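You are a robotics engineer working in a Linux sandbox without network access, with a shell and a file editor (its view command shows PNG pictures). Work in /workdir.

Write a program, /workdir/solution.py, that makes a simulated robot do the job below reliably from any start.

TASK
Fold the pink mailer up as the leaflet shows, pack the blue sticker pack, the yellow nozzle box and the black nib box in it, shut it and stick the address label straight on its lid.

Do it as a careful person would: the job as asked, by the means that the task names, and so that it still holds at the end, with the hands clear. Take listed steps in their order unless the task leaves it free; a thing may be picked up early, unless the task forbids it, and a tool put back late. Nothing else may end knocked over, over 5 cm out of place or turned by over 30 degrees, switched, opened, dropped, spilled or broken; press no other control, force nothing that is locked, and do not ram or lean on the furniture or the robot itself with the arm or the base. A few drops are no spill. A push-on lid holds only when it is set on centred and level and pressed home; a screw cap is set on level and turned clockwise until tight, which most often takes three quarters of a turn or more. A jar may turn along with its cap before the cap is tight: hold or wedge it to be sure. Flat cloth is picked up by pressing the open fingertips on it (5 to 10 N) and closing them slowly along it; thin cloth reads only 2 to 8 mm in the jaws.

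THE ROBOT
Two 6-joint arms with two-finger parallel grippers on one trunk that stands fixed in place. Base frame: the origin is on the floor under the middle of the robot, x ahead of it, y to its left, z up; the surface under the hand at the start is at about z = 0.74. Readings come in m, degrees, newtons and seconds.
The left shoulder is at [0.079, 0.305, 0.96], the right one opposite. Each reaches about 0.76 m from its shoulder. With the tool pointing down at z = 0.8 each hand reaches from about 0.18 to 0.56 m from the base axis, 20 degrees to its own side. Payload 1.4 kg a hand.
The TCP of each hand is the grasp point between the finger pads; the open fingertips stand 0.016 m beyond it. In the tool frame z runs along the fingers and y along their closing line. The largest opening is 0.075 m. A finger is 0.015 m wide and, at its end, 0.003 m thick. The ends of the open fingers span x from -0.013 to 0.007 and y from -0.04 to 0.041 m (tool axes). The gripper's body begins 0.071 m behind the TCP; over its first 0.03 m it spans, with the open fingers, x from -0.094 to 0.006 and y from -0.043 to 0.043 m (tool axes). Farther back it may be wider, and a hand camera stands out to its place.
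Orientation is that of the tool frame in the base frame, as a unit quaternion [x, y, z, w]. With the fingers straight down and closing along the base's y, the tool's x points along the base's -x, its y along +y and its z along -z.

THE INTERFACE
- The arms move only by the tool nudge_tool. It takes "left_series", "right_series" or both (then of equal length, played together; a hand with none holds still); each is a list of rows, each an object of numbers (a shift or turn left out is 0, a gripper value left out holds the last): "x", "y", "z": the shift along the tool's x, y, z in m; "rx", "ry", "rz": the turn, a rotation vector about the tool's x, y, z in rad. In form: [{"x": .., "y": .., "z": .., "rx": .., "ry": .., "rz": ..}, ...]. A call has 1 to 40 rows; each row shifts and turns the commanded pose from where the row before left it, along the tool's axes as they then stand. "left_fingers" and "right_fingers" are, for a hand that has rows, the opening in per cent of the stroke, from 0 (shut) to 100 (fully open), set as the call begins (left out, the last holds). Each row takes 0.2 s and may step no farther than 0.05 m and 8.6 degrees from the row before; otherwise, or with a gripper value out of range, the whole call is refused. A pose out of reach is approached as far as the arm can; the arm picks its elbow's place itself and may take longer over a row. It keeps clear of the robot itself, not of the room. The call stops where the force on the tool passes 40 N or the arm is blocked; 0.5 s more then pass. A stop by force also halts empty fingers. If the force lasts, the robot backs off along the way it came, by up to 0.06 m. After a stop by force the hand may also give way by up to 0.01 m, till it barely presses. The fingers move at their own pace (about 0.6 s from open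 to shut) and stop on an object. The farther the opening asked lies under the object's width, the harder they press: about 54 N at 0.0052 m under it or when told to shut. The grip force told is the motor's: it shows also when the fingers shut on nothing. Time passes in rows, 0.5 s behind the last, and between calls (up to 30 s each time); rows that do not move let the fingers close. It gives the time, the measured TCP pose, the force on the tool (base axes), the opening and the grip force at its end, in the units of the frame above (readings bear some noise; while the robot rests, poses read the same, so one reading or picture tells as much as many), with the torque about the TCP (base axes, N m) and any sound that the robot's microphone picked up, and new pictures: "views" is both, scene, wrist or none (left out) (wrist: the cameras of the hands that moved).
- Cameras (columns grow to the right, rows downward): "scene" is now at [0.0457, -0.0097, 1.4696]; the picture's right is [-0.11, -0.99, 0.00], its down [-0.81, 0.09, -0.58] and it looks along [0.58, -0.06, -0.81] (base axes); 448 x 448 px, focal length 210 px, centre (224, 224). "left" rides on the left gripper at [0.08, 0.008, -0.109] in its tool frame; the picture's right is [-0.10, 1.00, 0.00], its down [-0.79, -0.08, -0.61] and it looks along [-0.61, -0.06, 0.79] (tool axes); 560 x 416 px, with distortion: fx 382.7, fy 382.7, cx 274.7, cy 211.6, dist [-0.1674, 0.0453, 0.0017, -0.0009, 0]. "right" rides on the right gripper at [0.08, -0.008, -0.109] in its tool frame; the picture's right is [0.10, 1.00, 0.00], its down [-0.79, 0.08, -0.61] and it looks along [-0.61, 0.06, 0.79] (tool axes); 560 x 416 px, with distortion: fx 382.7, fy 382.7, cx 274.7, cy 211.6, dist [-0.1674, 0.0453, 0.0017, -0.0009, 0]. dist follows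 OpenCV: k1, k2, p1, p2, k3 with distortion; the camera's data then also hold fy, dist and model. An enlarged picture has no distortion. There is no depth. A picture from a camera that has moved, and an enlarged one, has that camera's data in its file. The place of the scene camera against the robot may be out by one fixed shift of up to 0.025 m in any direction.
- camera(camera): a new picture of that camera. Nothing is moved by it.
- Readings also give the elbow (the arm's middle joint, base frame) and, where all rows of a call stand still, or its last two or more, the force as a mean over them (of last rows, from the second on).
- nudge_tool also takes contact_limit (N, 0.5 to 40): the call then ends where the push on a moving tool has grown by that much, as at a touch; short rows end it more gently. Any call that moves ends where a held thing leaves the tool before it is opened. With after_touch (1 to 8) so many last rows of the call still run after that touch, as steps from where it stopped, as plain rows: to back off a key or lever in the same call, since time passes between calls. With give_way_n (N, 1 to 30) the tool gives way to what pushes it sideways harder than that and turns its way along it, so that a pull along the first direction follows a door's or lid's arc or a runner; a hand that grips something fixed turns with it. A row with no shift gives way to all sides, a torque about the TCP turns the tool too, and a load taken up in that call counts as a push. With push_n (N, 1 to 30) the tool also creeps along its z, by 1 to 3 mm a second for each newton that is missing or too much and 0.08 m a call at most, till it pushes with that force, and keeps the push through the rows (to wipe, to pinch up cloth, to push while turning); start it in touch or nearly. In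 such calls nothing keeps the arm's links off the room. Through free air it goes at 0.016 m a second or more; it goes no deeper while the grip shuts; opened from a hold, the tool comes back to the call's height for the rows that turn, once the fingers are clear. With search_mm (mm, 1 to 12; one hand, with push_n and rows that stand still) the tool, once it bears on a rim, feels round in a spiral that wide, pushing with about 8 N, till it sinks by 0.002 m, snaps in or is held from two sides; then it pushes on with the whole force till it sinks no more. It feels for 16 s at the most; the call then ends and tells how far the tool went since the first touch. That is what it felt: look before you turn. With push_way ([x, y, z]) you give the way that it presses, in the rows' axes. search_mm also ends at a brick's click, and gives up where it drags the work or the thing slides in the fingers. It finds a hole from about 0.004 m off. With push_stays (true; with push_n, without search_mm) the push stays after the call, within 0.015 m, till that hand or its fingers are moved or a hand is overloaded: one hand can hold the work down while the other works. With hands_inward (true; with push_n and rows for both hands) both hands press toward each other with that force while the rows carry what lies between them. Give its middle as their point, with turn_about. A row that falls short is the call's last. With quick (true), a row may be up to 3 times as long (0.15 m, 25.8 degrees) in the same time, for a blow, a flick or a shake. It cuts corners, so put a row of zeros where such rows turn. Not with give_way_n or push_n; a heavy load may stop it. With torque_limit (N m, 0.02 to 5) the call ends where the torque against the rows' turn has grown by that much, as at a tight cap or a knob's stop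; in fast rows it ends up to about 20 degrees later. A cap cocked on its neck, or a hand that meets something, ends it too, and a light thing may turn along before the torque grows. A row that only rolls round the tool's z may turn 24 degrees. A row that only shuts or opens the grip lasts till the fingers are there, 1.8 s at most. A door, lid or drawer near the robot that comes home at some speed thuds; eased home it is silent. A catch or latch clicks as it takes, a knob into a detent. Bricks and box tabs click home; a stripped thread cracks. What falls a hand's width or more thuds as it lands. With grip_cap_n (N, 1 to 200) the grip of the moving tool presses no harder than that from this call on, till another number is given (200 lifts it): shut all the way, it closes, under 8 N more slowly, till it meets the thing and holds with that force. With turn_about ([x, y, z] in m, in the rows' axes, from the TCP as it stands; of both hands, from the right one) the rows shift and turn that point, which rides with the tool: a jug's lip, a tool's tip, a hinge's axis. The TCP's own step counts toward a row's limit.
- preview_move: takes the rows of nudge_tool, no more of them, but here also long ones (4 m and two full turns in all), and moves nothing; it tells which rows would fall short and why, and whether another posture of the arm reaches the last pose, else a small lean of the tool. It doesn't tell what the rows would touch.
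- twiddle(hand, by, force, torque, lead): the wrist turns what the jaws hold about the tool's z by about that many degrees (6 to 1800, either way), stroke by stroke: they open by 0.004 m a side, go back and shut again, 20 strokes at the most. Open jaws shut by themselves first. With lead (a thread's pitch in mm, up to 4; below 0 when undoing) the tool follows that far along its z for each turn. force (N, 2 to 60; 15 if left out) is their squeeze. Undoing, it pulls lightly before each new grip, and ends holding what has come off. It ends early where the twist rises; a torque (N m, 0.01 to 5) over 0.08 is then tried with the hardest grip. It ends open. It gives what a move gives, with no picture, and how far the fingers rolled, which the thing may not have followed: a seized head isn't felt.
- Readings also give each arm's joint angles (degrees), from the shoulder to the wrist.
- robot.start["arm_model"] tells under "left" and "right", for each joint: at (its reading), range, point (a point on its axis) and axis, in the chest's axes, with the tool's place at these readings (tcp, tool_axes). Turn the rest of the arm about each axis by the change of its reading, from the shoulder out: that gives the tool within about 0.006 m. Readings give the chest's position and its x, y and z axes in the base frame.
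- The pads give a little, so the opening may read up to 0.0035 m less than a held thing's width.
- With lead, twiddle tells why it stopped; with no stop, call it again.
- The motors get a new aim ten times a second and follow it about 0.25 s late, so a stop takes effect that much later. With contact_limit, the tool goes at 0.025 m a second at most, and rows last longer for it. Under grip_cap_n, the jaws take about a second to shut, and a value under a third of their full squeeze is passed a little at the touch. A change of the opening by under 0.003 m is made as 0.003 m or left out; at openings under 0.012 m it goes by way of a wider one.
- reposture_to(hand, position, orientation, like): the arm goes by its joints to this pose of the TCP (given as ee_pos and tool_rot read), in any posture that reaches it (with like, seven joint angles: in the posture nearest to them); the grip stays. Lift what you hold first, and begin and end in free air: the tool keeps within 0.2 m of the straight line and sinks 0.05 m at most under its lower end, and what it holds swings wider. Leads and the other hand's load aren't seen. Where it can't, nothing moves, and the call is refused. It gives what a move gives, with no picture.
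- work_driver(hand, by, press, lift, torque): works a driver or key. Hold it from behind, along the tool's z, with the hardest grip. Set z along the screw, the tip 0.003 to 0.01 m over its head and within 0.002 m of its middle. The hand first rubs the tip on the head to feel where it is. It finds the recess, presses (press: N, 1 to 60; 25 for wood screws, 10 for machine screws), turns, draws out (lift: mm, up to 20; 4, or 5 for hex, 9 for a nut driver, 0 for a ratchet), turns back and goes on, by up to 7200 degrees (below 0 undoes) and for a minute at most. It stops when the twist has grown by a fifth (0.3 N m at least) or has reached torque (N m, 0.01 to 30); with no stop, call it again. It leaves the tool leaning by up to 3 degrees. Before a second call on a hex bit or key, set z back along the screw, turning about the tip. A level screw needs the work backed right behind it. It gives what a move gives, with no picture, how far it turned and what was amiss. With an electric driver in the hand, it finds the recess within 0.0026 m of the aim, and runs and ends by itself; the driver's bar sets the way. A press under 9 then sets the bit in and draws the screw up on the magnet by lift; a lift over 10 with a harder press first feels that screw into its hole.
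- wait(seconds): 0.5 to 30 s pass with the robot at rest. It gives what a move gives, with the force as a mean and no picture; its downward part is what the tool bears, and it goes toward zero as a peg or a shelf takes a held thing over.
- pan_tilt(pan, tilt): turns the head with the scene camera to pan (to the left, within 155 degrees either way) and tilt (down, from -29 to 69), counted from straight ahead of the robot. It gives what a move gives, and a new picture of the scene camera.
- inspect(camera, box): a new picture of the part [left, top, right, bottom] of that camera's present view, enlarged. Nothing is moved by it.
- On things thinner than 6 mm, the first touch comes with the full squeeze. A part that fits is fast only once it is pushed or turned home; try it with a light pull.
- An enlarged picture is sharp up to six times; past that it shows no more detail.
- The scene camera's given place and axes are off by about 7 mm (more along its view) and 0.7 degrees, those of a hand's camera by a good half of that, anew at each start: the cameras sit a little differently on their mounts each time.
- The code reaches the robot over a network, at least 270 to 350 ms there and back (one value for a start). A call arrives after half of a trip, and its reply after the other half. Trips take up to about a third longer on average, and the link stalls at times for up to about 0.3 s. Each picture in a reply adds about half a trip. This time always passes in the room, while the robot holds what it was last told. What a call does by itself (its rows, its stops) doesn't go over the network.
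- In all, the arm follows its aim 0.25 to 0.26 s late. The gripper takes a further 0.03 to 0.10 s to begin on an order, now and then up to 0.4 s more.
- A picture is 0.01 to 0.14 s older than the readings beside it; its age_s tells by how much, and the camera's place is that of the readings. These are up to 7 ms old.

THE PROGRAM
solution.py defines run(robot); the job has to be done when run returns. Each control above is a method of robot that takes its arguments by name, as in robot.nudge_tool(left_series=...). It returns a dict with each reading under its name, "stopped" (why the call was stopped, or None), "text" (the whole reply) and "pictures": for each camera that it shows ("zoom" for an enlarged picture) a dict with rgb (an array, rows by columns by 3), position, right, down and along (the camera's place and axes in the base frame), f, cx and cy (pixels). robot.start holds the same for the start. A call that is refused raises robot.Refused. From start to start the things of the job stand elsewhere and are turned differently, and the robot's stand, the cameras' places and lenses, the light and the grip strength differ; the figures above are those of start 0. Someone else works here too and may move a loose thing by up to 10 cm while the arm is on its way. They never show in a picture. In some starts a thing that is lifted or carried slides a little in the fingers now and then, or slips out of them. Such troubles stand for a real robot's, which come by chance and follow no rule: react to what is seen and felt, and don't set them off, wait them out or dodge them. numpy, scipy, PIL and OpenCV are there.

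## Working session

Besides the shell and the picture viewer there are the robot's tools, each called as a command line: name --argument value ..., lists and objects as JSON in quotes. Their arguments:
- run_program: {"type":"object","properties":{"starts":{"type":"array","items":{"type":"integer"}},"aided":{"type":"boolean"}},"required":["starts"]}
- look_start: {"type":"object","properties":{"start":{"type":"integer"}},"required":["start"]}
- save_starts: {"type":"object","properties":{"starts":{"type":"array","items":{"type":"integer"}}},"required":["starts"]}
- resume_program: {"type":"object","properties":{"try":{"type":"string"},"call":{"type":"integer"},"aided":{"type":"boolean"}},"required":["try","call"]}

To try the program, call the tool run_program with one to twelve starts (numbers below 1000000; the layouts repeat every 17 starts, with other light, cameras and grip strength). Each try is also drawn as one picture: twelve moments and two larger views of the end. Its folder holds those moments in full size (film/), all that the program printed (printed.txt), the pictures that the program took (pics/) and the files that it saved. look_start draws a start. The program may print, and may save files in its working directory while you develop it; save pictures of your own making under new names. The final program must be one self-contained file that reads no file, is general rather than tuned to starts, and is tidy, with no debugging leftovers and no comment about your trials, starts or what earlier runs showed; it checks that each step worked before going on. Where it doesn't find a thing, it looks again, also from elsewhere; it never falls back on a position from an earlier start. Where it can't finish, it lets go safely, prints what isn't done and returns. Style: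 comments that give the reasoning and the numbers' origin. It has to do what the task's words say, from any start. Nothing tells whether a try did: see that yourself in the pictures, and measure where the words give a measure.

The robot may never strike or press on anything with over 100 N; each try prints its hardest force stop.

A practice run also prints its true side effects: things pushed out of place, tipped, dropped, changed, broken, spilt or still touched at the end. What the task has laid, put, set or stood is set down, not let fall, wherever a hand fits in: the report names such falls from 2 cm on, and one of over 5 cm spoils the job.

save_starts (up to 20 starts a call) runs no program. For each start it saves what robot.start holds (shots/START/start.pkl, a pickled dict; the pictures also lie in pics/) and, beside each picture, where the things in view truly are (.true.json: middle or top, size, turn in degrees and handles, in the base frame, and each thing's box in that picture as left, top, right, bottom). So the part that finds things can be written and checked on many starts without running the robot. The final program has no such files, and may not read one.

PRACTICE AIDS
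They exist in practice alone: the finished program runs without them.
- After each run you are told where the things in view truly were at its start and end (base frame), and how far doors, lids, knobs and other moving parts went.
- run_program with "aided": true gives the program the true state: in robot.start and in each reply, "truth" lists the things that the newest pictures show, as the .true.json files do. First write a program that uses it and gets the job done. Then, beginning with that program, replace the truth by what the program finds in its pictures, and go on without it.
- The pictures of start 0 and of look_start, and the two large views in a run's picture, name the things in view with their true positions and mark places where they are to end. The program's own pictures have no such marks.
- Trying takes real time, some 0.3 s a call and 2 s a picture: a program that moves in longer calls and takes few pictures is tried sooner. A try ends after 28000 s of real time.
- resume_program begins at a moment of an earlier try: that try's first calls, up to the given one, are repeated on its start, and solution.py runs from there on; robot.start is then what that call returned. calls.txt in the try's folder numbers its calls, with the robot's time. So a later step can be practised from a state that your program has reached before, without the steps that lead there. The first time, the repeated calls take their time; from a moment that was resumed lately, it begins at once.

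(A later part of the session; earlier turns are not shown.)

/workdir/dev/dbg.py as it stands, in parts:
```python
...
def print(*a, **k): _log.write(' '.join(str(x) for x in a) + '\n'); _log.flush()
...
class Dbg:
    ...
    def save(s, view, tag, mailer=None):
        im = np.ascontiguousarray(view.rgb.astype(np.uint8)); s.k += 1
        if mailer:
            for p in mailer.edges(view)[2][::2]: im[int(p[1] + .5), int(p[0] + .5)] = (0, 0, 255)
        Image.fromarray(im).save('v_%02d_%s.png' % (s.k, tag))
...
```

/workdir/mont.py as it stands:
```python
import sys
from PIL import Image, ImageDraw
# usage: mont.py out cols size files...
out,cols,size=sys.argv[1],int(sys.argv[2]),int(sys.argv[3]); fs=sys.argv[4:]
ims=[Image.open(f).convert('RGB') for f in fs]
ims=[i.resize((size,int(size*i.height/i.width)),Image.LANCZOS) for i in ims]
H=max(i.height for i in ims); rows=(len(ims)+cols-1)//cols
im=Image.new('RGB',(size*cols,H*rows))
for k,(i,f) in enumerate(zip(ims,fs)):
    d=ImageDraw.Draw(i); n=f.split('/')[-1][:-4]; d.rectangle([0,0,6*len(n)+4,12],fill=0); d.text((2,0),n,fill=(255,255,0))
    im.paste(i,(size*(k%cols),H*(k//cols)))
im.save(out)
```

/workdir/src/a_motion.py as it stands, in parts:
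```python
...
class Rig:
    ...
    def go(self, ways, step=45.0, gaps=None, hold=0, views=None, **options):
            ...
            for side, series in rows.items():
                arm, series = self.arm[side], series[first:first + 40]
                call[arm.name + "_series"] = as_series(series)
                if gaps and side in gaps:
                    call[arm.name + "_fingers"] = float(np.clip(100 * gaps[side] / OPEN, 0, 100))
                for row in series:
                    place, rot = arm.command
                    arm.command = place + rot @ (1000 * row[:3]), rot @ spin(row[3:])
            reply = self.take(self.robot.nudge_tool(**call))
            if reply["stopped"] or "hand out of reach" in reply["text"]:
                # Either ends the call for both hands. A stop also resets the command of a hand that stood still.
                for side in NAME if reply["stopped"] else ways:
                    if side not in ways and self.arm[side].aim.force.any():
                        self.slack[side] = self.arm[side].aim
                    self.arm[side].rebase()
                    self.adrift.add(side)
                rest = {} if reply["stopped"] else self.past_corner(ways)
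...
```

View /workdir/runs/075_start244/film.png

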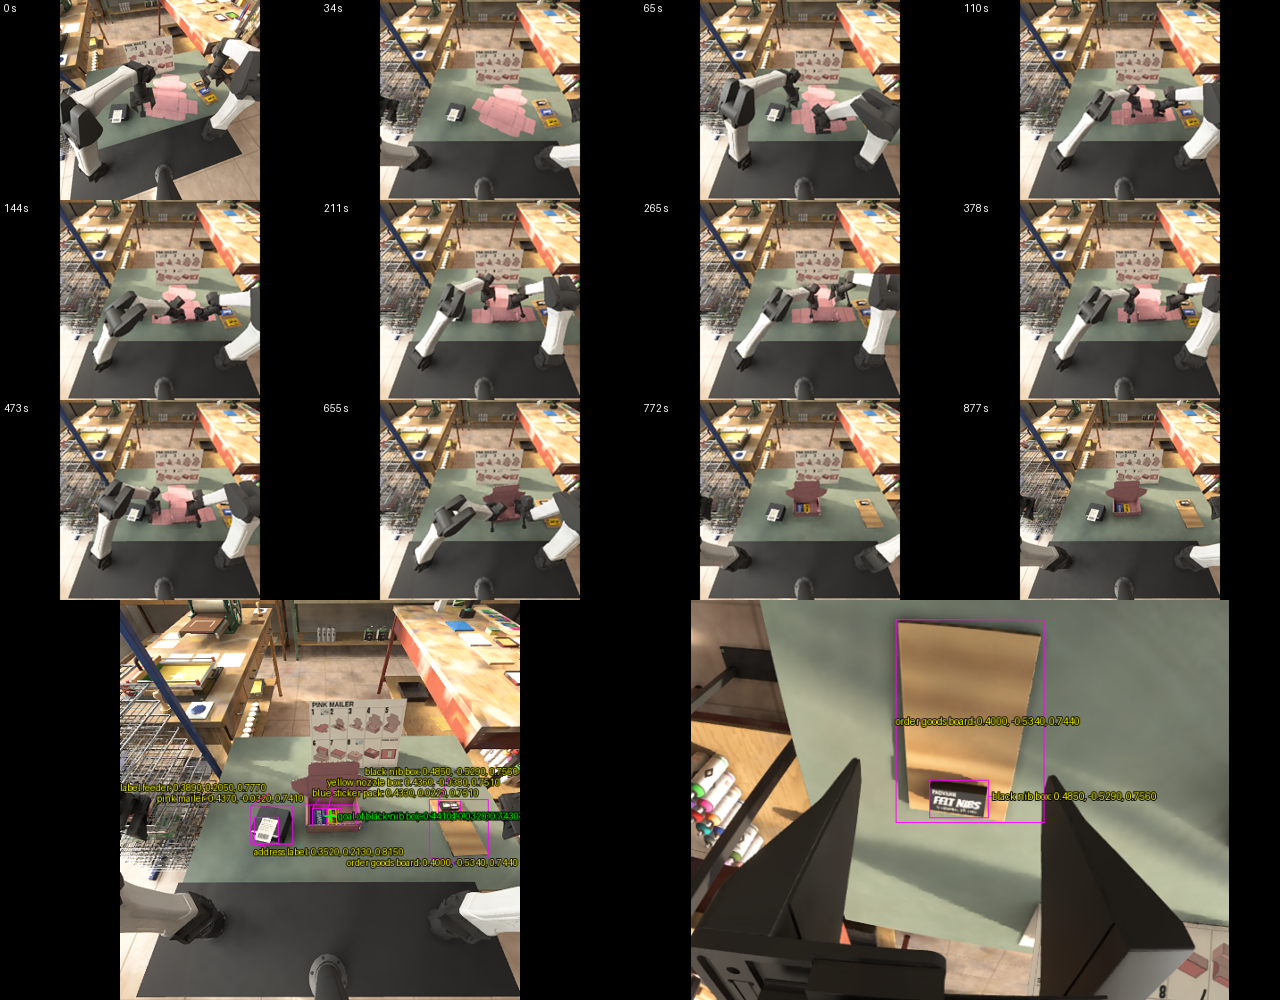

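View /workdir/runs/075_start246/film.png

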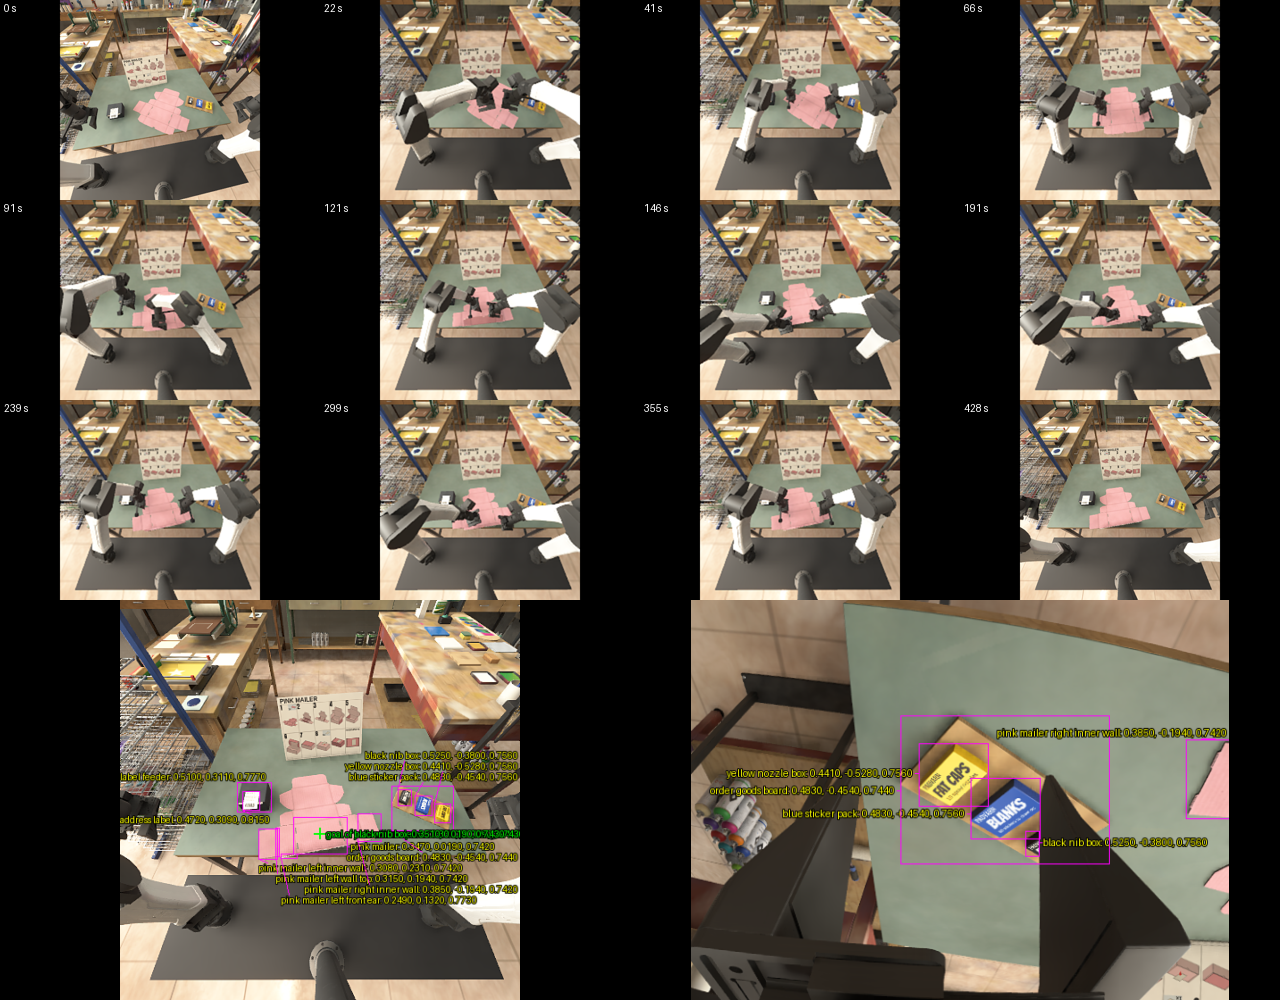

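```bash
cd /workdir; cat src/e_seeing.py; grep -n "def find_block" -A42 src/c_eyes.py; python3 mont.py /tmp/m1.png 3 560 runs/075_start244/pics/{357,368,413}_right.png runs/075_start244/pics/{408,409,410}_zoom.png; ls runs/075_start246/pics | grep png | paste -sd' '
```

```text
# Length, width and height of each thing, as measured in pictures.
GOODS = {"blue sticker pack": (85, 52, 16), "yellow nozzle box": (75, 48, 16), "black nib box": (70, 40, 16)}
LABEL = (90, 60, 0)
BOARD, FEEDER = 8.0, 75.0               # the heights at which the goods and the label lie
# From where the hands picture the blank: the fingertips' place, the camera's swing, the lean forward and outward.
POSTURES = ((130, 70, 170, 0, 5, 10), (110, 110, 130, 0, 35, 12), (140, -20, 125, 0, 0, 28),
            (100, 20, 150, 45, 18, 18), (90, -20, 125, 90, 5, 30), (105, -40, 190, 80, 12, 12))


class Seeing(Hands):
    """Finding the things, and keeping track of them."""

    def hand_views(self):
        return [HandView(self.rig.reply["pictures"][arm.name], arm)
                for arm in self.rig.arm.values() if arm.name in self.rig.reply["pictures"]]

    def scene_view(self, points=None, margin=0.0):
        """The head camera's picture, enlarged around `points`, and corrected once the camera is calibrated."""
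        if points is None:
            view = View(self.rig.robot.camera(camera="scene")["pictures"]["scene"])
        else:
            pixels = self.scene.project(np.concatenate([points + margin * way for way in (U, -U, V, -V)]))[0]
            middle, half = (pixels.min(0) + pixels.max(0)) / 2, max(38, np.ptp(pixels, axis=0).max() / 2 + 4)
            size = np.array(self.scene.light.shape[::-1] * 2)
            window = np.r_[middle - half, middle + half].clip(0, size).astype(int).tolist()
            view = View(self.rig.robot.inspect(camera="scene", box=window)["pictures"]["zoom"])
        view.shift_by(self.scene_error, view.place)
        return view

    def park(self):
        """Both hands up and out to the sides, where they hide nothing from the head camera."""
        poses = {s: Pose(vec(240, -s * 525, 230), tool(-U, (s * V - U, 12))) for s in NAME}
        away = {s: pose for s, pose in poses.items()
                if np.linalg.norm(self.rig.arm[s].aim.at(TIP) - pose.place) > 30 or s in self.rig.adrift}
        if away:
            self.hop(away, 120)

    def looks(self, points, margin):
        """Pictures of a place, for as long as more are wanted: from the head, then from each hand."""
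        self.park()
        yield self.scene_view(points, margin)
        middle = points.mean(0)
        for side in sorted(NAME, key=lambda s: s * middle[1]):
            # A hand's camera looks 37 degrees ahead of its fingers.
            place = vec(np.clip(middle[0] - 110, 250, 380), -side * np.clip(-side * middle[1], 0, 480), 300)
            self.hop({side: Pose(place, tool(-U))}, 300, {side: OPEN}, hold=1, views="wrist")
            views = self.hand_views()
            self.park()
            yield from views

    def find_mailer(self):
        self.rig.go({s: arm.aim.moved() for s, arm in self.rig.arm.items()}, gaps={LEFT: OPEN, RIGHT: OPEN})
        self.park()
        for pan in (0, 25, -25):
            self.scene = View(self.rig.robot.pan_tilt(pan=pan, tilt=57)["pictures"]["scene"])
            self.box = find_blank(self.scene)
            if self.box:
                return
        raise Failed("the flat mailer is not to be seen")

    def calibrate_arms(self):
        """Picture the blank from postures like those of the work to come, and fit the errors of arms and head."""
        for _ in range(3):
            stand = Frame(np.clip(self.box.origin[0], 350, 400), np.clip(self.box.origin[1], -90, 90), 0)
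            views = []
            for u, v, z, swing, forward, outward in POSTURES:
                rot = {s: tool(turn(Z, s * swing) @ -V, (-V, forward), (s * U, outward)) for s in NAME}
                self.rig.go({s: stand.pose(vec(s * u, v, z), rot[s]) for s in NAME}, hold=2, views="wrist")
                views += self.hand_views()
            self.park()
            if MOCK: return #dbg
            before, self.scene = self.box, self.scene_view()
            self.box = find_blank(self.scene) or before
            # The pictures only fit together if nobody has moved the blank meanwhile.
            if np.linalg.norm(self.box.origin - before.origin) < 12 and abs(wrap(self.box.yaw - before.yaw)) < 6:
                break
        self.box, errors = calibrate(list(self.rig.arm.values()), views, self.box)
        print('cal', np.array([e for _, e in errors]), *[f'\n  {np.degrees(a.offsets)} {a.shift} {a.mount[:3]}' for a in self.rig.arm.values()]) #dbg
        for arm in self.rig.arm.values():
            arm.rebase()
        blank = Mailer(self.box, {})
        view = self.scene_view(blank.corners(), 30)
        place, rot = view.place, view.rot
        view.shift_by(np.r_[self.box.origin - match_outline(blank, [view], 50, 3).box.origin, ZERO], place)
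        fit_mailer(blank, [view], (15, 0.012), reach=(12, 8, 5, 3, 2), backed_too=False)
        self.scene_error = np.r_[view.place - place, unspin(view.rot @ rot.T)]
        self.scene.shift_by(self.scene_error, self.scene.place)
        self.set_gauge() #dbg

    def survey(self):
        self.find_mailer()
        self.calibrate_arms()
        self.table = find_table(self.scene) if not MOCK else (vec(200, -650), vec(1000, 650))
        self.find_label()
        for name in GOODS:
            self.find_thing(name)

    def look(self, *creases):
        """Measure where the mailer stands, and the angles of the creases that were worked on."""
        if MOCK: self.park(); self.hint(self.angles); return self.st('look') #dbg
        choices = {crease: range(0, 111, 5) for crease in creases}
        best = (Mailer(self.box, self.angles), 0.0)
        for shift, swing in ((25, 10), (120, 40), (25, 10)):
            guess = Mailer(best[0].box, self.angles)
            for view in self.looks(guess.corners(), shift):
                fitted = track(match_outline(guess, [view], shift, swing), view, choices)
                best = fitted if fitted[1] > best[1] else best
                if shift < 100 or best[1] > 0.3:
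                    break
            # In a close view half of the edges or more are found when the fit is right, and a fifth when it is wrong.
            if best[1] > 0.4 and shift < 100:
                break
        self.seen(*best, creases, view) #dbg
        if best[1] < 0.25:
            raise Failed("the mailer is not to be seen")
        self.box, self.angles, self.view = best[0].box, best[0].angles, view

    def glance(self):
        """Check, with the hands where they are, that the mailer has not been moved; look properly if it has."""
        if MOCK: return #dbg
        guess = Mailer(self.box, self.angles)
        mailer, share = track(guess, self.scene_view(guess.corners(), 25), {})
        print('    glance', self.box.local(mailer.box.origin)[:2], round(mailer.box.yaw - self.box.yaw, 1), round(share, 2)) #dbg
        if share < 0.35 or np.linalg.norm(mailer.box.origin - self.box.origin) > 4:
            self.look()

    def spot(self, view, colour, size, base, near, span):
        """A closer fit of a block that has been seen at about `near`."""
        return find_block(view, colour, size, base, near.origin - span, near.origin + span,
                          near.yaw + np.arange(-9, 10, 1.0), 1.0)

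    def search(self, name, colour, size, base, yaws, least):
        """Look for a thing around where it was last seen, then all over the table."""
        table = self.table[0] + 20, vec(750, self.table[1][1] - 20)
        # A thing may have been moved by 100 mm. Goods that have not been seen yet lie within 200 mm of the others.
        known = [frame.origin[:2] for key, frame in self.places.items() if {key, name} <= set(GOODS)]
        known, span = ([self.places[name].origin[:2]], 130) if name in self.places else (known, 200)
        regions = [np.clip(np.mean(known, 0) + vec([-span], [span]), *table)] if known else []
        # The feeder is as black as the nib box. Its middle lies 38 mm behind the label's.
        feeder = [(self.places["address label"].world(38 * V), 150)] if name in GOODS else []
        for low, high in regions + [table]:
            for view in self.looks(np.c_[[low, high, (low[0], high[1]), (high[0], low[1])], np.zeros(4)], 40):
                wrong = list(feeder)
                for _ in range(3):
                    frame = find_block(view, colour, size, base, low, high, yaws, 2.5, wrong)[0]
                    close = view if isinstance(view, HandView) else self.scene_view(frame.origin[None] + base * Z, 90)
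                    frame = find_block(close, colour, size, base, frame.origin - 28, frame.origin + 28, yaws, 2.0)[0]
                    frame, score = self.spot(close, colour, size, base, frame, 6)
                    self.found(name, frame, score) #dbg
                    if score > least:
                        self.places[name] = frame
                        return frame, close
                    wrong.append((frame.origin, 60))
        raise Failed(f"the {name} is not to be seen")

    def find_thing(self, name):
        """One of the goods, and the height of what it lies on."""
        if MOCK: self.park(); c, y = things.place(START % 17, name); self.places.setdefault(name, Frame(c[0], c[1], y)); return self.places[name], 8 #dbg
        colour, size = name.split()[0], GOODS[name]
        thing, view = self.search(name, colour, size, BOARD, range(0, 180, 6), 0.38)
        beside = thing.world([(s * (size[1] / 2 + 14), v, 0) for s in NAME for v in (-25, 0, 25)])
        around = view.sample(view.pink, view.project(beside)[0])
        if (around < GREEN).mean() > 0.6 or (around > 2 * PINK).mean() > 0.6:
            return self.spot(view, colour, size, 0.0, thing, 12)[0], 0.0
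        return thing, BOARD

    def find_label(self):
        if MOCK: self.park(); c, y = things.place(START % 17, 'address label'); self.places['address label'] = Frame(c[0], c[1], y + 90); return self.places['address label'] #dbg
        return self.search("address label", "white", LABEL, FEEDER, range(-78, 79, 6), 0.43)[0]
377:def find_block(view, colour, size, base, low, high, yaws, scale, avoid=()):
378-    """A block of a colour and size (length, width, height) that stands at height `base`
379-    between `low` and `high`, but not in the circles (middle, radius) to `avoid`.
380-
381-    Returns its frame, with V along its length, and by how much it stands out: 1 at best.
382-    """
383-    length, width, height = size
384-    reach, image = int((np.hypot(length, width) / 2 + 8) / scale), likeness(view, colour)
385-    corner, extent = low[:2] - reach * scale, (high - low)[:2].clip(0) + (2 * reach + 0.5) * scale
386-    # Closing wipes out the print. Its side faces show in one plan or the other, but not in both.
387-    top, foot = (cv2.morphologyEx(view.plan(image, z, corner, extent, scale),
388-                                  cv2.MORPH_CLOSE, np.ones((int(13 / scale) | 1,) * 2)) for z in (base + height, base))
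389-    x, y = scale * np.mgrid[-reach:reach + 1, -reach:reach + 1].astype(np.float32)
390-    best = (None, -np.inf)
391-    for yaw in yaws:
392-        beyond = np.maximum(abs(x * cos(yaw) + y * sin(yaw)) - length / 2, abs(y * cos(yaw) - x * sin(yaw)) - width / 2)
393-        inside, outline = ((0.5 + (margin - beyond) / scale).clip(0, 1).astype(np.float32) for margin in (0, 8))
394-        rim = outline - inside
395-        score = (cv2.matchTemplate(top, inside / inside.sum(), cv2.TM_CCORR)
396-                 - cv2.matchTemplate(np.minimum(top, foot), rim / rim.sum(), cv2.TM_CCORR))
397-        for place, radius in avoid:
398-            row, column = ((place[:2] - corner) / scale - reach).astype(int).tolist()
399-            cv2.circle(score, (column, row), int(radius / scale), -1, -1)
400-        peak, (column, row) = cv2.minMaxLoc(score)[1::2]
401-        if peak > best[1]:
402-            best = Frame(*(corner + scale * vec(row + reach, column + reach)), yaw), peak
403-    return best
404-
405-
406-def find_table(view):
407-    """The near right and the far left corner of the table top."""
408-    scale, corner, size = 4, vec(140, -900), vec(1000, 1800)
409-    pink = cv2.blur(view.plan(view.pink, 0, corner, size, scale), (3, 3))
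410-    bare = cv2.morphologyEx((pink < 0.8 * GREEN).astype(np.uint8), cv2.MORPH_OPEN, np.ones((7, 7)))
411-    low, high = (scale * vec(*(np.median(mask.argmax(axis)[mask.sum(axis) > 60]) for axis in (0, 1)))
412-                 for mask in (bare, bare[::-1, ::-1]))
413-    return corner + low, corner + size - high
414-
415-
416-def choose_place(view, box, edge, label, goods):
417-    """The frame in which the blank and the hands have most room to work."""
418-    def gaps(points, frame, middle, half):
419-        beyond = abs(frame.local(points) - middle)[:, :2] - half
000_left.png 000_right.png 000_scene.png 003_scene.png 004_left.png 004_right.png 005_left.png 005_right.png 007_left.png 007_right.png 008_left.png 008_right.png 010_left.png 010_right.png 011_left.png 011_right.png 014_scene.png 015_zoom.png 017_zoom.png 018_zoom.png 019_zoom.png 020_zoom.png 021_zoom.png 022_zoom.png 023_zoom.png 024_zoom.png 035_zoom.png 045_zoom.png 057_zoom.png 075_zoom.png 086_zoom.png 096_zoom.png 107_zoom.png 117_zoom.png 125_zoom.png 134_zoom.png 143_zoom.png 150_zoom.png 161_zoom.png 171_zoom.png 179_zoom.png 188_zoom.png 197_zoom.png 207_zoom.pngTraceback (most recent call last):
  File "/workdir/mont.py", line 5, in <module>
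    ims=[Image.open(f).convert('RGB') for f in fs]
         ~~~~~~~~~~^^^
    fp = builtins.open(filename, "rb")
FileNotFoundError: [Errno 2] No such file or directory: 'runs/075_start244/pics/357_right.png'
```

View /tmp/m1.png

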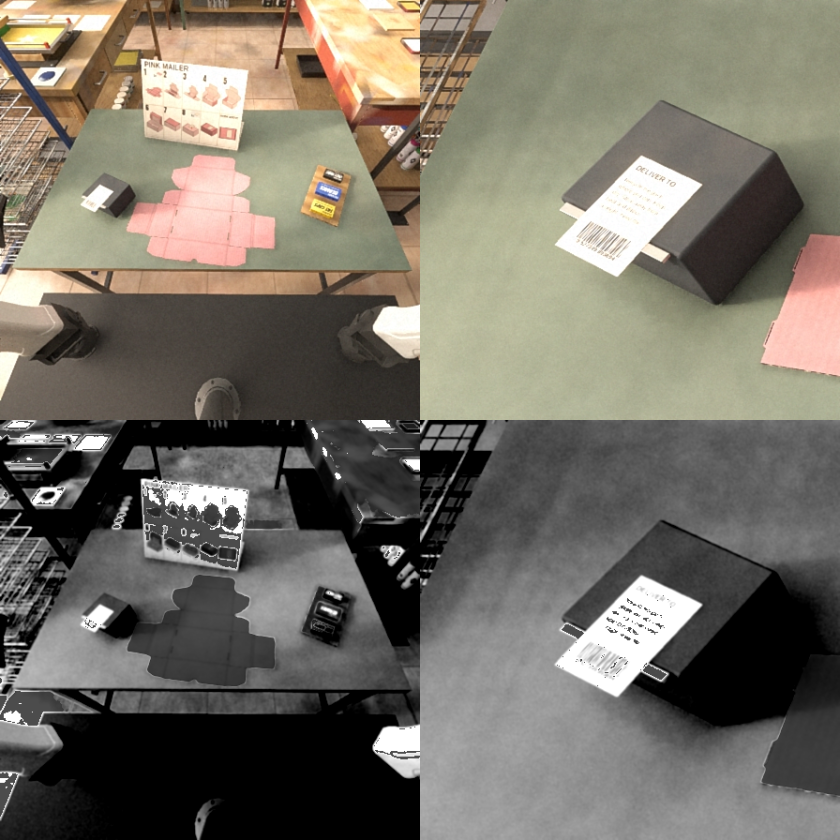

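```bash
cd /workdir; ls runs/075_start244/pics | grep png | tail -50 | paste -sd' '; python3 mont.py /tmp/m2.png 3 500 runs/075_start244/pics/{368,379,413}_right.png runs/075_start244/pics/{408,409,410}_zoom.png; python3 mont.py /tmp/m3.png 5 330 runs/075_start246/pics/{035,045,057,075,086,096,107,117,125,134,143,150,161,171,179,188,197,207}_zoom.png; cat runs/075_start246/calls.txt | cut -d' ' -f1,2,4 | sed 's/nudge_tool/n/' | paste -sd'|'; grep -n "def likeness" -A22 src/c_eyes.py
```

```text
024_zoom.png 035_zoom.png 047_zoom.png 065_zoom.png 077_zoom.png 088_zoom.png 109_zoom.png 133_zoom.png 154_zoom.png 174_zoom.png 182_zoom.png 207_zoom.png 215_zoom.png 234_zoom.png 252_zoom.png 319_zoom.png 320_zoom.png 321_zoom.png 324_right.png 329_zoom.png 335_zoom.png 336_zoom.png 337_zoom.png 340_right.png 345_zoom.png 351_zoom.png 352_zoom.png 353_zoom.png 356_right.png 362_zoom.png 363_zoom.png 364_zoom.png 368_right.png 374_zoom.png 375_zoom.png 376_zoom.png 379_right.png 385_zoom.png 386_zoom.png 387_zoom.png 391_right.png 397_zoom.png 398_zoom.png 399_zoom.png 402_right.png 408_zoom.png 409_zoom.png 410_zoom.png 413_right.png 420_zoom.png
1 0.9 n|2 2.9 n|3 4.3 pan_tilt|4 8.3 n|5 10.8 n|6 13.6 n|7 16.6 n|8 19.5 n|9 21.7 n|10 25.6 n|11 25.9 camera|12 31.2 inspect|13 31.8 inspect|14 32.3 inspect|15 32.9 inspect|16 33.4 inspect|17 33.9 inspect|18 34.4 inspect|19 35.0 inspect|20 35.5 inspect|21 41.0 n|22 43.0 n|23 47.5 n|24 48.7 n|25 49.9 n|26 52.5 n|27 56.0 n|28 56.3 inspect|29 60.3 n|30 62.4 n|31 64.4 n|32 65.6 n|33 68.0 n|34 71.4 n|35 71.7 inspect|36 76.7 n|37 79.1 n|38 86.1 n|39 91.4 n|40 93.6 n|41 95.6 n|42 99.4 n|43 99.7 inspect|44 107.7 n|45 109.0 n|46 110.9 n|47 112.1 n|48 113.5 n|49 116.3 n|50 118.5 n|51 120.9 n|52 128.0 n|53 130.4 n|54 132.4 n|55 136.8 n|56 137.1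 inspect|57 142.7 n|58 145.9 n|59 149.8 n|60 153.4 n|61 155.0 n|62 156.4 n|63 158.4 n|64 162.7 n|65 162.9 inspect|66 170.2 n|67 172.2 n|68 174.3 n|69 175.7 n|70 176.9 n|71 179.3 n|72 182.8 n|73 183.1 inspect|74 188.0 n|75 190.8 n|76 194.7 n|77 198.3 n|78 199.9 n|79 201.3 n|80 203.1 n|81 207.3 n|82 207.6 inspect|83 215.0 n|84 217.0 n|85 219.1 n|86 220.5 n|87 221.5 n|88 223.9 n|89 227.3 n|90 227.6 inspect|91 231.6 n|92 233.6 n|93 235.6 n|94 236.8 n|95 239.5 n|96 242.9 n|97 243.2 inspect|98 247.2 n|99 249.2 n|100 251.2 n|101 252.4 n|102 253.6 n|103 256.2 n|104 259.7 n|105 260.0 inspect|106 263.9 n|107 265.9 n|108 269.2 n|109 270.4 n|110 271.6 n|111 274.2 n|112 277.9 n|113 278.2 inspect|114 282.1 n|115 284.2 n|116 287.4 n|117 289.8 n|118 293.5 n|119 293.8 inspect|120 298.8 n|121 301.6 n|122 305.4 n|123 309.0 n|124 310.8 n|125 312.2 n|126 314.3 n|127 318.5 n|128 318.8 inspect|129 323.8 n|130 326.6 n|131 330.4 n|132 334.0 n|133 335.9 n|134 337.2 n|135 339.3 n|136 343.5 n|137 343.8 inspect|138 351.3 n|139 353.3 n|140 355.4 n|141 356.6 n|142 359.0 n|143 362.4 n|144 362.7 inspect|145 366.7 n|146 368.7 n|147 370.7 n|148 371.9 n|149 372.9 n|150 375.6 n|151 379.0 n|152 379.3 inspect|153 383.3 n|154 385.3 n|155 387.3 n|156 388.3 n|157 389.3 n|158 391.9 n|159 395.4 n|160 395.7 inspect|161 400.8 n|162 403.8 n|163 407.6 n|164 411.2 n|165 412.8 n|166 414.2 n|167 416.3 n|168 420.5 n|169 420.8 inspect|170 422.5 n|171 424.3 n|172 426.1 n|173 427.8 n
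358:def likeness(view, colour):
359-    """How well each pixel fits a colour, from 0 to 1. The ramps begin where board and table end."""
360-    def ramp(values, none, full):
361-        return ((values - none) / (full - none)).clip(0, 1)
362-    red, green, blue = view.hue
363-    if colour == "blue":
364-        return ramp(blue - np.maximum(red, green), 0.02, 0.12)
365-    if colour == "yellow":              # the board is orange: much like yellow, but redder
366-        return ramp(green - blue - 0.5 * (red - green - 0.1).clip(0), 0.11, 0.21)
367-    if colour == "white":               # bright even in its weakest channel; where that is saturated, pink is not real
368-        least = view.rgb.min(2)
369-        bright = np.log((least + 15) / (np.percentile(least, 98.5) + 15))
370-        return ramp(bright, -1, -0.1) * (1 - 0.7 * ramp(view.pink, 0.05, 0.15) * (least < 240))
371-    # Gloss can make black as bright as the table, but never as green.
372-    bright = np.log(view.light / np.median(view.light))
373-    grey = ramp(red - blue, 0.2, 0.1) * ramp(blue - red, 0.16, 0.08) * ramp(view.pink, 0.14, 0.07)
374-    return grey * (ramp(view.pink, -0.06, -0.02) * ramp(bright, 0.5, 0.1) + ramp(bright, -0.1, -0.7)) / 2
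375-
376-
377-def find_block(view, colour, size, base, low, high, yaws, scale, avoid=()):
378-    """A block of a colour and size (length, width, height) that stands at height `base`
379-    between `low` and `high`, but not in the circles (middle, radius) to `avoid`.
380-
```

View /tmp/m2.png

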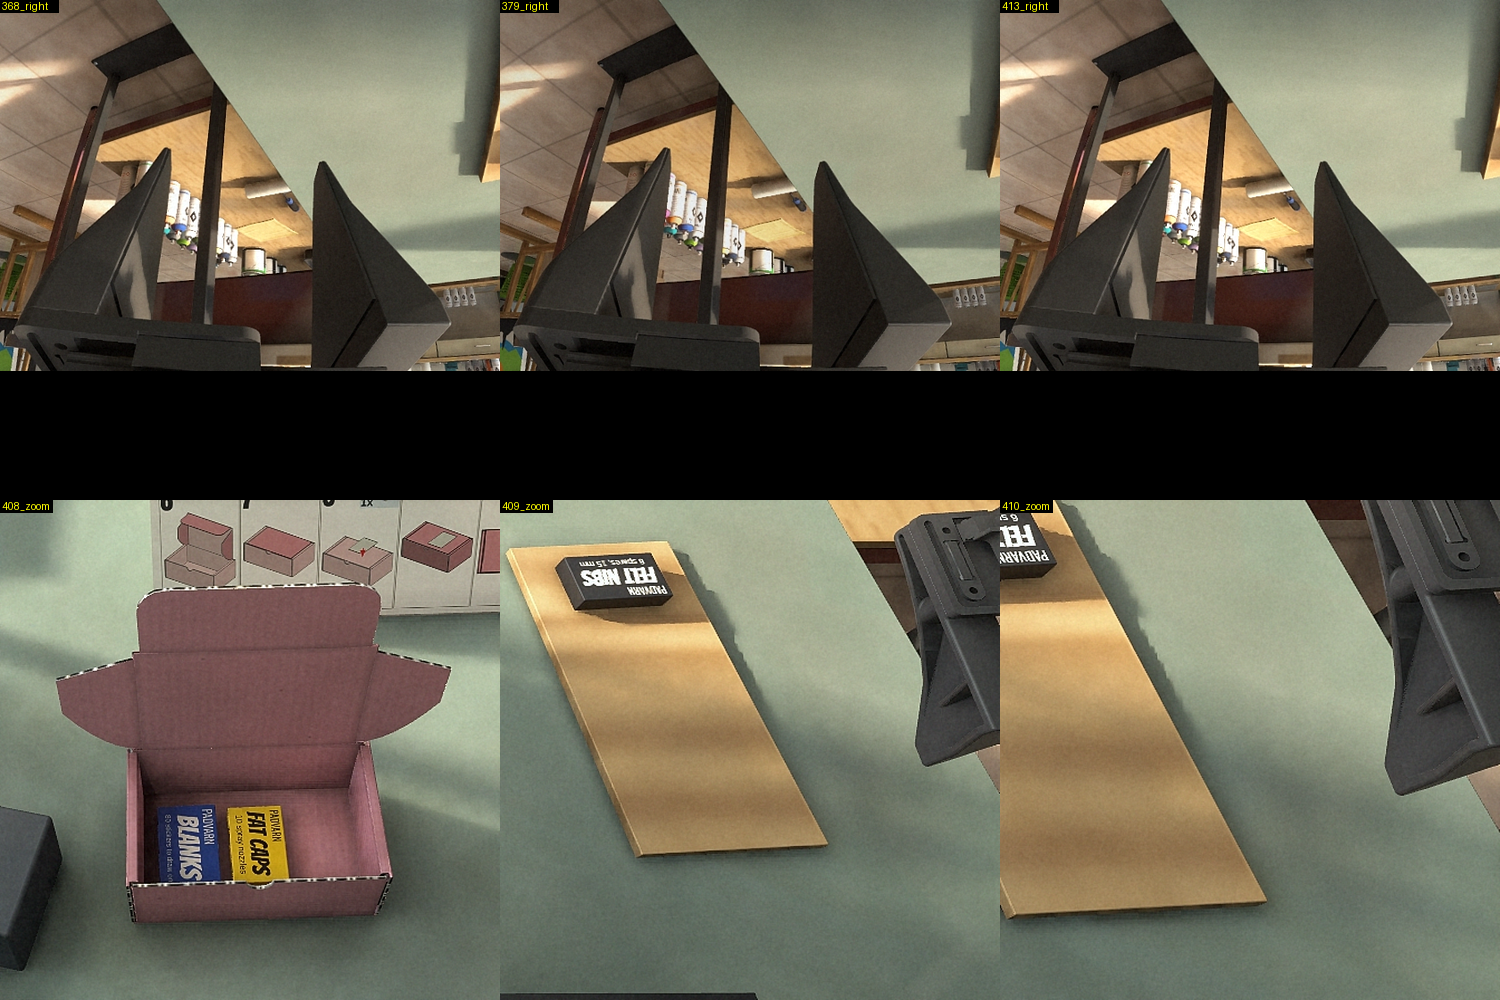

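View /tmp/m3.png

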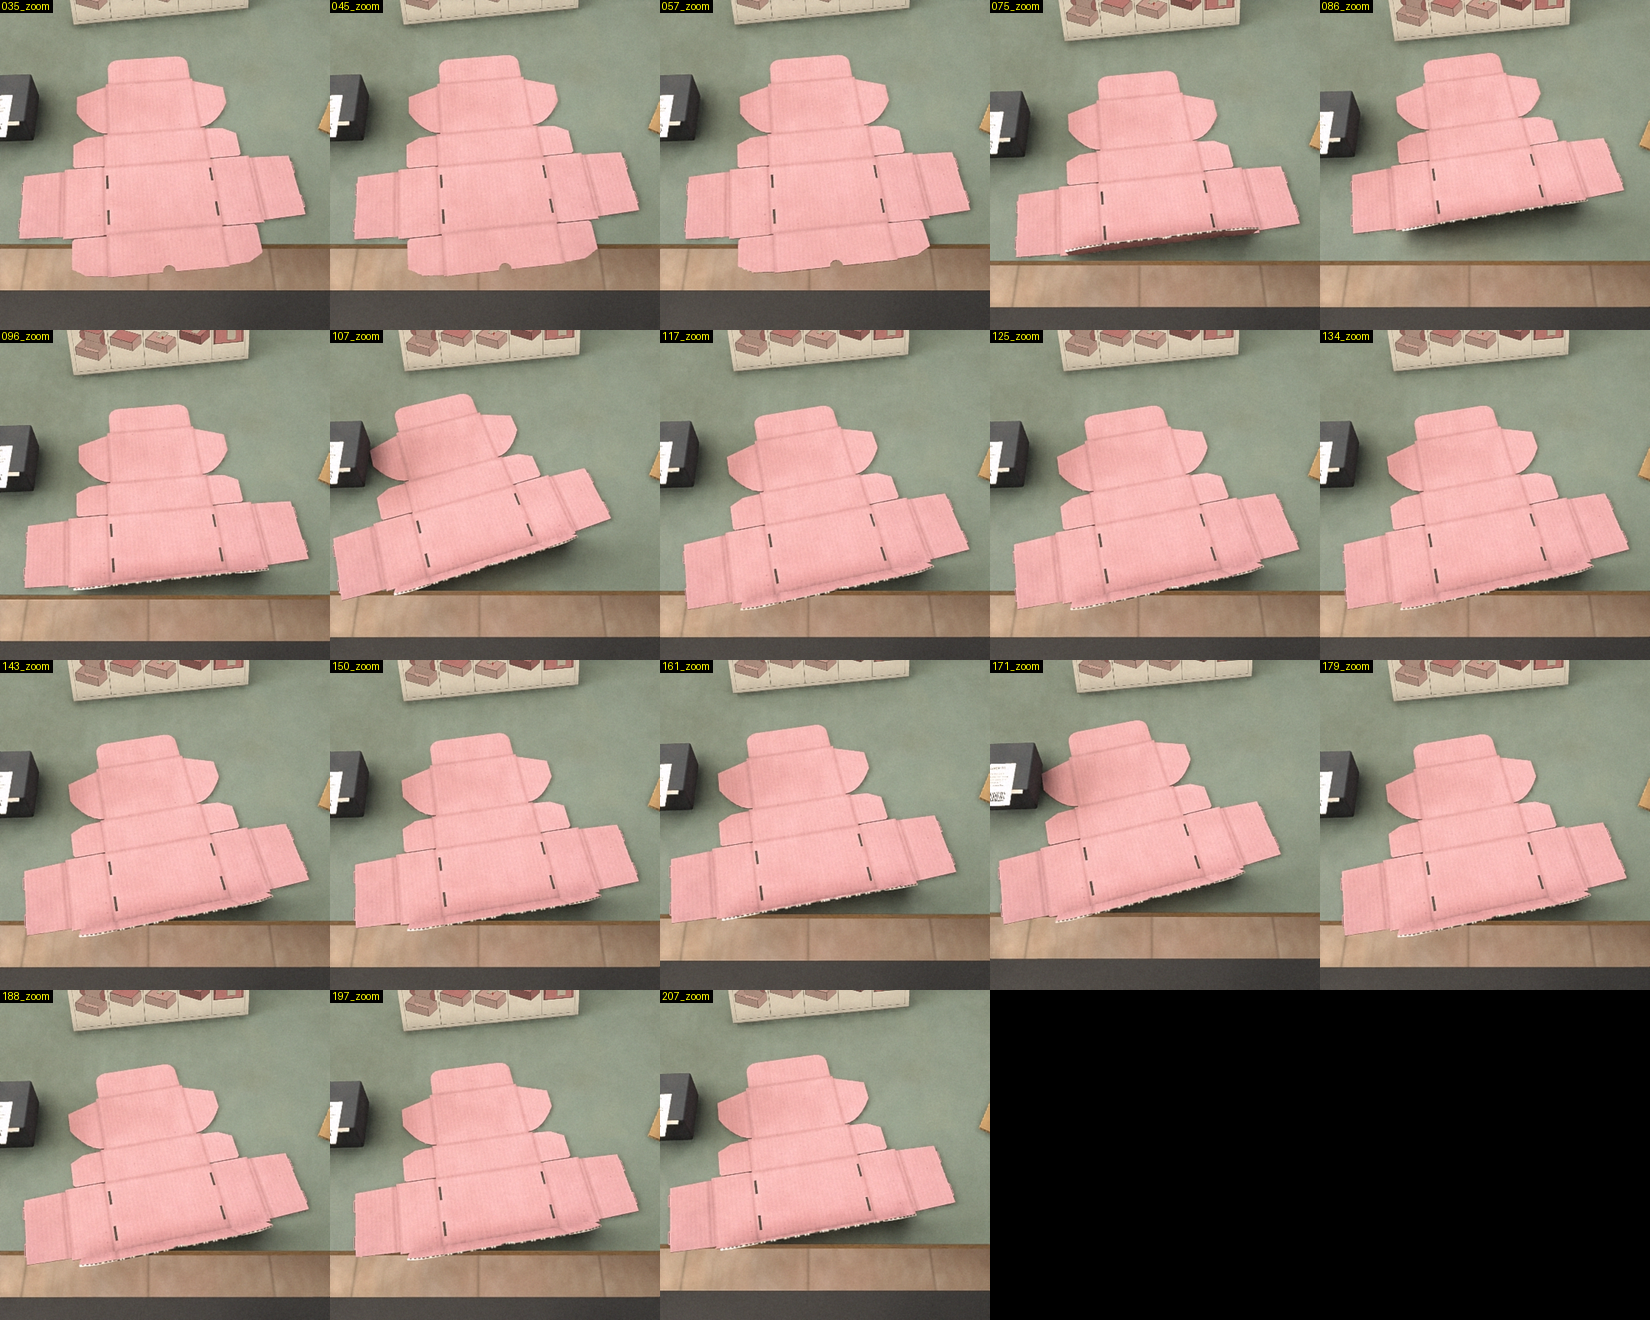

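```bash
cd /workdir; ls runs/075_start246/film; python3 - <<'E'
from PIL import Image
import glob
fs=sorted(glob.glob('/workdir/runs/075_start246/film/*'))
print(fs)
ims=[Image.open(f).convert('RGB') for f in fs]
print([i.size for i in ims])
out=Image.new('RGB',(1800,1200))
for k,i in enumerate([5,6,7,8,9,10]):
    im=ims[i]; w,h=im.size
    out.paste(im.crop((int(w*.15),int(h*.25),int(w*.85),int(h*.85))).resize((600,600),Image.LANCZOS),(600*(k%3),600*(k//3)))
out.save('/tmp/m4.png')
E
sed -n 416,447p src/c_eyes.py; sed -n 75,125p src/f_fold.py; grep -h "station" runs/07*/log.txt runs/06[5-9]*/log.txt| cut -c1-150
```

```text
00_0s.png
01_22s.png
02_41s.png
03_66s.png
04_91s.png
05_121s.png
06_146s.png
07_191s.png
08_239s.png
09_299s.png
10_355s.png
11_428s.png
['/workdir/runs/075_start246/film/00_0s.png', '/workdir/runs/075_start246/film/01_22s.png', '/workdir/runs/075_start246/film/02_41s.png', '/workdir/runs/075_start246/film/03_66s.png', '/workdir/runs/075_start246/film/04_91s.png', '/workdir/runs/075_start246/film/05_121s.png', '/workdir/runs/075_start246/film/06_146s.png', '/workdir/runs/075_start246/film/07_191s.png', '/workdir/runs/075_start246/film/08_239s.png', '/workdir/runs/075_start246/film/09_299s.png', '/workdir/runs/075_start246/film/10_355s.png', '/workdir/runs/075_start246/film/11_428s.png']
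[(640, 400), (640, 400), (640, 400), (640, 400), (640, 400), (640, 400), (640, 400), (640, 400), (640, 400), (640, 400), (640, 400), (640, 400)]
def choose_place(view, box, edge, label, goods):
    """The frame in which the blank and the hands have most room to work."""
    def gaps(points, frame, middle, half):
        beyond = abs(frame.local(points) - middle)[:, :2] - half
        return np.linalg.norm(beyond.clip(0), axis=1) + beyond.max(1).clip(max=0)
    # The leaflet's stand is whatever lies behind the blank and is not table.
    scale, corner = 4, vec(560, -500)
    stand = (cv2.blur(view.plan(view.pink, 0, corner, (320, 1000), scale), (3, 3)) > GREEN).astype(np.uint8)
    for _, _, _, outline in PANELS.values():
        cv2.fillConvexPoly(stand, np.rint((box.world(outline)[:, 1::-1] - corner[::-1]) / scale).astype(int), 0)
    room = scale * cv2.distanceTransform(1 - cv2.morphologyEx(stand, cv2.MORPH_OPEN, np.ones((9, 25))), cv2.DIST_L2, 3)
    outline = np.array([point for _, point, _, _ in EDGES][::4])
    tips = vec([-268, 0, 0], [268, 0, 0])
    hands = np.array([(s * u, v, 0) for s in NAME
                      for u, v in ((290, -10), (295, 40), (295, 90), (215, 130), (215, 180))])
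    # The hand that lifts the front wall has to stay 212 mm out, clear of the robot's mounting plate.
    # It needs table to stand on in front of the wall, or else the wall must overhang the table.
    depths = [x for x in range(366, 500, 4) if x - 135 > edge + 18 or edge - 54 < x - 135 < edge - 16]

    def cost(frame):
        card = frame.world(outline)
        # The feeder stands 75 mm high and is in the hands' way. The board is low; it ends 65 by 43 mm from each thing.
        # With upright fingers a hand reaches its back ear up to 500 mm from the shoulder.
        lacks = [24 - gaps(frame.world(hands), label, 38 * V, 60).min(), 15 - gaps(card, label, 38 * V, 60).min(),
                 2 * (max(np.linalg.norm(frame.world((s * 130, 92, 0)) - (79, -s * 305, 0)) for s in NAME) - 498),
                 10 - map_coordinates(room, ((card[:, :2] - corner) / scale).T, order=1, cval=99).min()]
        for points, wanted in ((card, 10), (frame.world(tips), 12)):
            lacks.append(wanted - min(gaps(points, thing, ZERO, (43, 65)).min() for thing in goods))
        awkward = 0.1 * frame.origin[0] + (frame.origin[1] / 50) ** 2 + (frame.yaw / 3) ** 2
        return awkward + ((vec(*lacks).clip(0) / 3) ** 2).sum()
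    frames = (Frame(x, y, yaw) for x in depths[:12] for y in range(-190, 131, 6) for yaw in (-8, -4, 0, 4, 8))
    return min(frames, key=cost)
            return at(radius * (sin(angle) * Z - cos(angle) * inward), force * (sin(angle) * inward + cos(angle) * Z))
        self.rig.move(side, [on_edge(start, 0, 14).moved(40 * Z), on_edge(start, 0, 14)], 25, gap=WIDE)
        # The tip rises with the flap's edge at first: sliding up the pad it would lock by friction.
        rise = [on_edge(a, push) for a in np.linspace(start + 5, 45, 4)] if start < 40 else []
        self.rig.move(side, [on_edge(start, 0, -1), on_edge(start + 1, 0.6 * push)] + rise, 8)
        self.st('45', side, -side) #dbg
        self.rig.move(side, [on_edge(max(a, start + 1), push * share)
                             for a, share in ((56, 0.9), (67, 0.75), (78, 0.65))], 10)
        self.st('78', side, -side) #dbg
        self.rig.move(side, [on_face(a, 0.7 * push) for a in range(92, 130, 12)], 10)
        self.st('128', side, -side) #dbg
        flat = [on_face(a) for a in range(140, 170, 12)] + [at(radius * inward + 3 * Z, -8 * Z)]
        self.rig.move(side, flat if end == 180 else on_face(end, 0.7 * push), 10, hold=hold)
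        self.st('flat', side, -side) #dbg
        self.rig.move(side, [on_face(a) for a in (min(150, end), 120, 90)]
                      + [at(height * Z - 25 * inward) for height in (radius, 95)], 25)
        self.st('rest', side) #dbg

    def slide_blank(self, target, share=1.2):
        """Two fingertips on the side walls slide and turn the blank. It lags, so they go `share` times as far."""
        way = turn(Z, -wrap(self.box.yaw - target.yaw) / 2) @ U
        rot = {s: target.rot @ tool(-V, (s * U, 12), (-V, 8)) for s in NAME}
        frames = [Frame(*(self.box.origin + k * (target.origin - self.box.origin))[:2],
                        self.box.yaw + k * wrap(target.yaw - self.box.yaw)) for k in np.linspace(0, share, 7)]
        spots = {s: [f.world(s * 140 * way + CARD * Z) for f in frames] for s in NAME}
        self.hop({s: Pose(p[0] + 10 * Z, rot[s]) for s, p in spots.items()}, 110, {LEFT: 0, RIGHT: 0})
        self.rig.go({s: [Pose(p[0], rot[s]), Pose(p[0], rot[s], -12 * Z)] for s, p in spots.items()}, 6, hold=1)
        # Under this load the middle of the tips reads 2.3 mm over the table when they are on the card.
        for arm in self.rig.arm.values():
            arm.lengthen(np.clip(arm.here().place[2] - 2.3, -4, 4) if not MOCK else 0)
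        print('longer', *[round(arm.longer, 1) for arm in self.rig.arm.values()]) #dbg
        slip = {s: self.rig.arm[s].here().place - p[0] for s, p in spots.items()}
        # The card slides on the table at a third of the load; the rubber tips hold three times that.
        pull = {s: 4 * (p[-1] - p[0]) / max(10, np.linalg.norm(p[-1] - p[0])) - 12 * Z for s, p in spots.items()}
        self.rig.go({s: [Pose(q, rot[s], pull[s]) for q in p[1:]] for s, p in spots.items()}, 15)
        aims = {s: p[-1] for s, p in spots.items()}
        for _ in range(2):
            lag = {s: (spots[s][-1] + slip[s] - self.rig.arm[s].here().place) * (U + V) for s in NAME}
            if max(map(np.linalg.norm, lag.values())) > 3:
                aims = {s: aims[s] + lag[s] for s in NAME}
                self.rig.go({s: Pose(aims[s], rot[s], pull[s]) for s in NAME}, 8)
        ends = {s: self.rig.arm[s].here().place * (U + V) + CARD * Z for s in NAME}
        self.rig.go({s: [Pose(p, rot[s], -12 * Z), Pose(p, rot[s]), Pose(p + 30 * Z, rot[s])]
                     for s, p in ends.items()}, 12)
        self.box = target

    def square_blank(self, target, slack):
        """Slide the blank to `target` unless it lies there already, to within `slack` mm."""
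        def miss():
            x, y, _ = abs(self.box.origin - target.origin)
            return max(x, y / 2, 2 * abs(wrap(self.box.yaw - target.yaw)))
station (array([ 264., -600.]), array([1060.,  652.])) [366.   2.   0.] 0
station (array([ 212., -704.]), array([1036.,  564.])) [366. -82.   0.] 0
station (array([ 264., -604.]), array([1052.,  640.])) [366.   2.   0.] 0
station (array([ 212., -704.]), array([1024.,  552.])) [366. -82.   0.] 0
station (array([ 216., -552.]), array([1028.,  708.])) [370.  50.   0.] 0
station (array([ 216., -760.]), array([996., 488.])) [ 370. -142.    0.] 0
station (array([ 216., -688.]), array([1004.,  548.])) [370. -82.   0.] 0
station (array([ 184., -700.]), array([964., 552.])) [370. -70.   0.] 0
station (array([ 220., -596.]), array([1028.,  664.])) [374. -40.   0.] 0
station (array([ 180., -556.]), array([964., 708.])) [366.   2.   0.] 0
station (array([ 308., -588.]), array([1112.,  660.])) [390.   2.   0.] 0
station (array([ 176., -752.]), array([944., 496.])) [ 366. -172.    0.] 4
```

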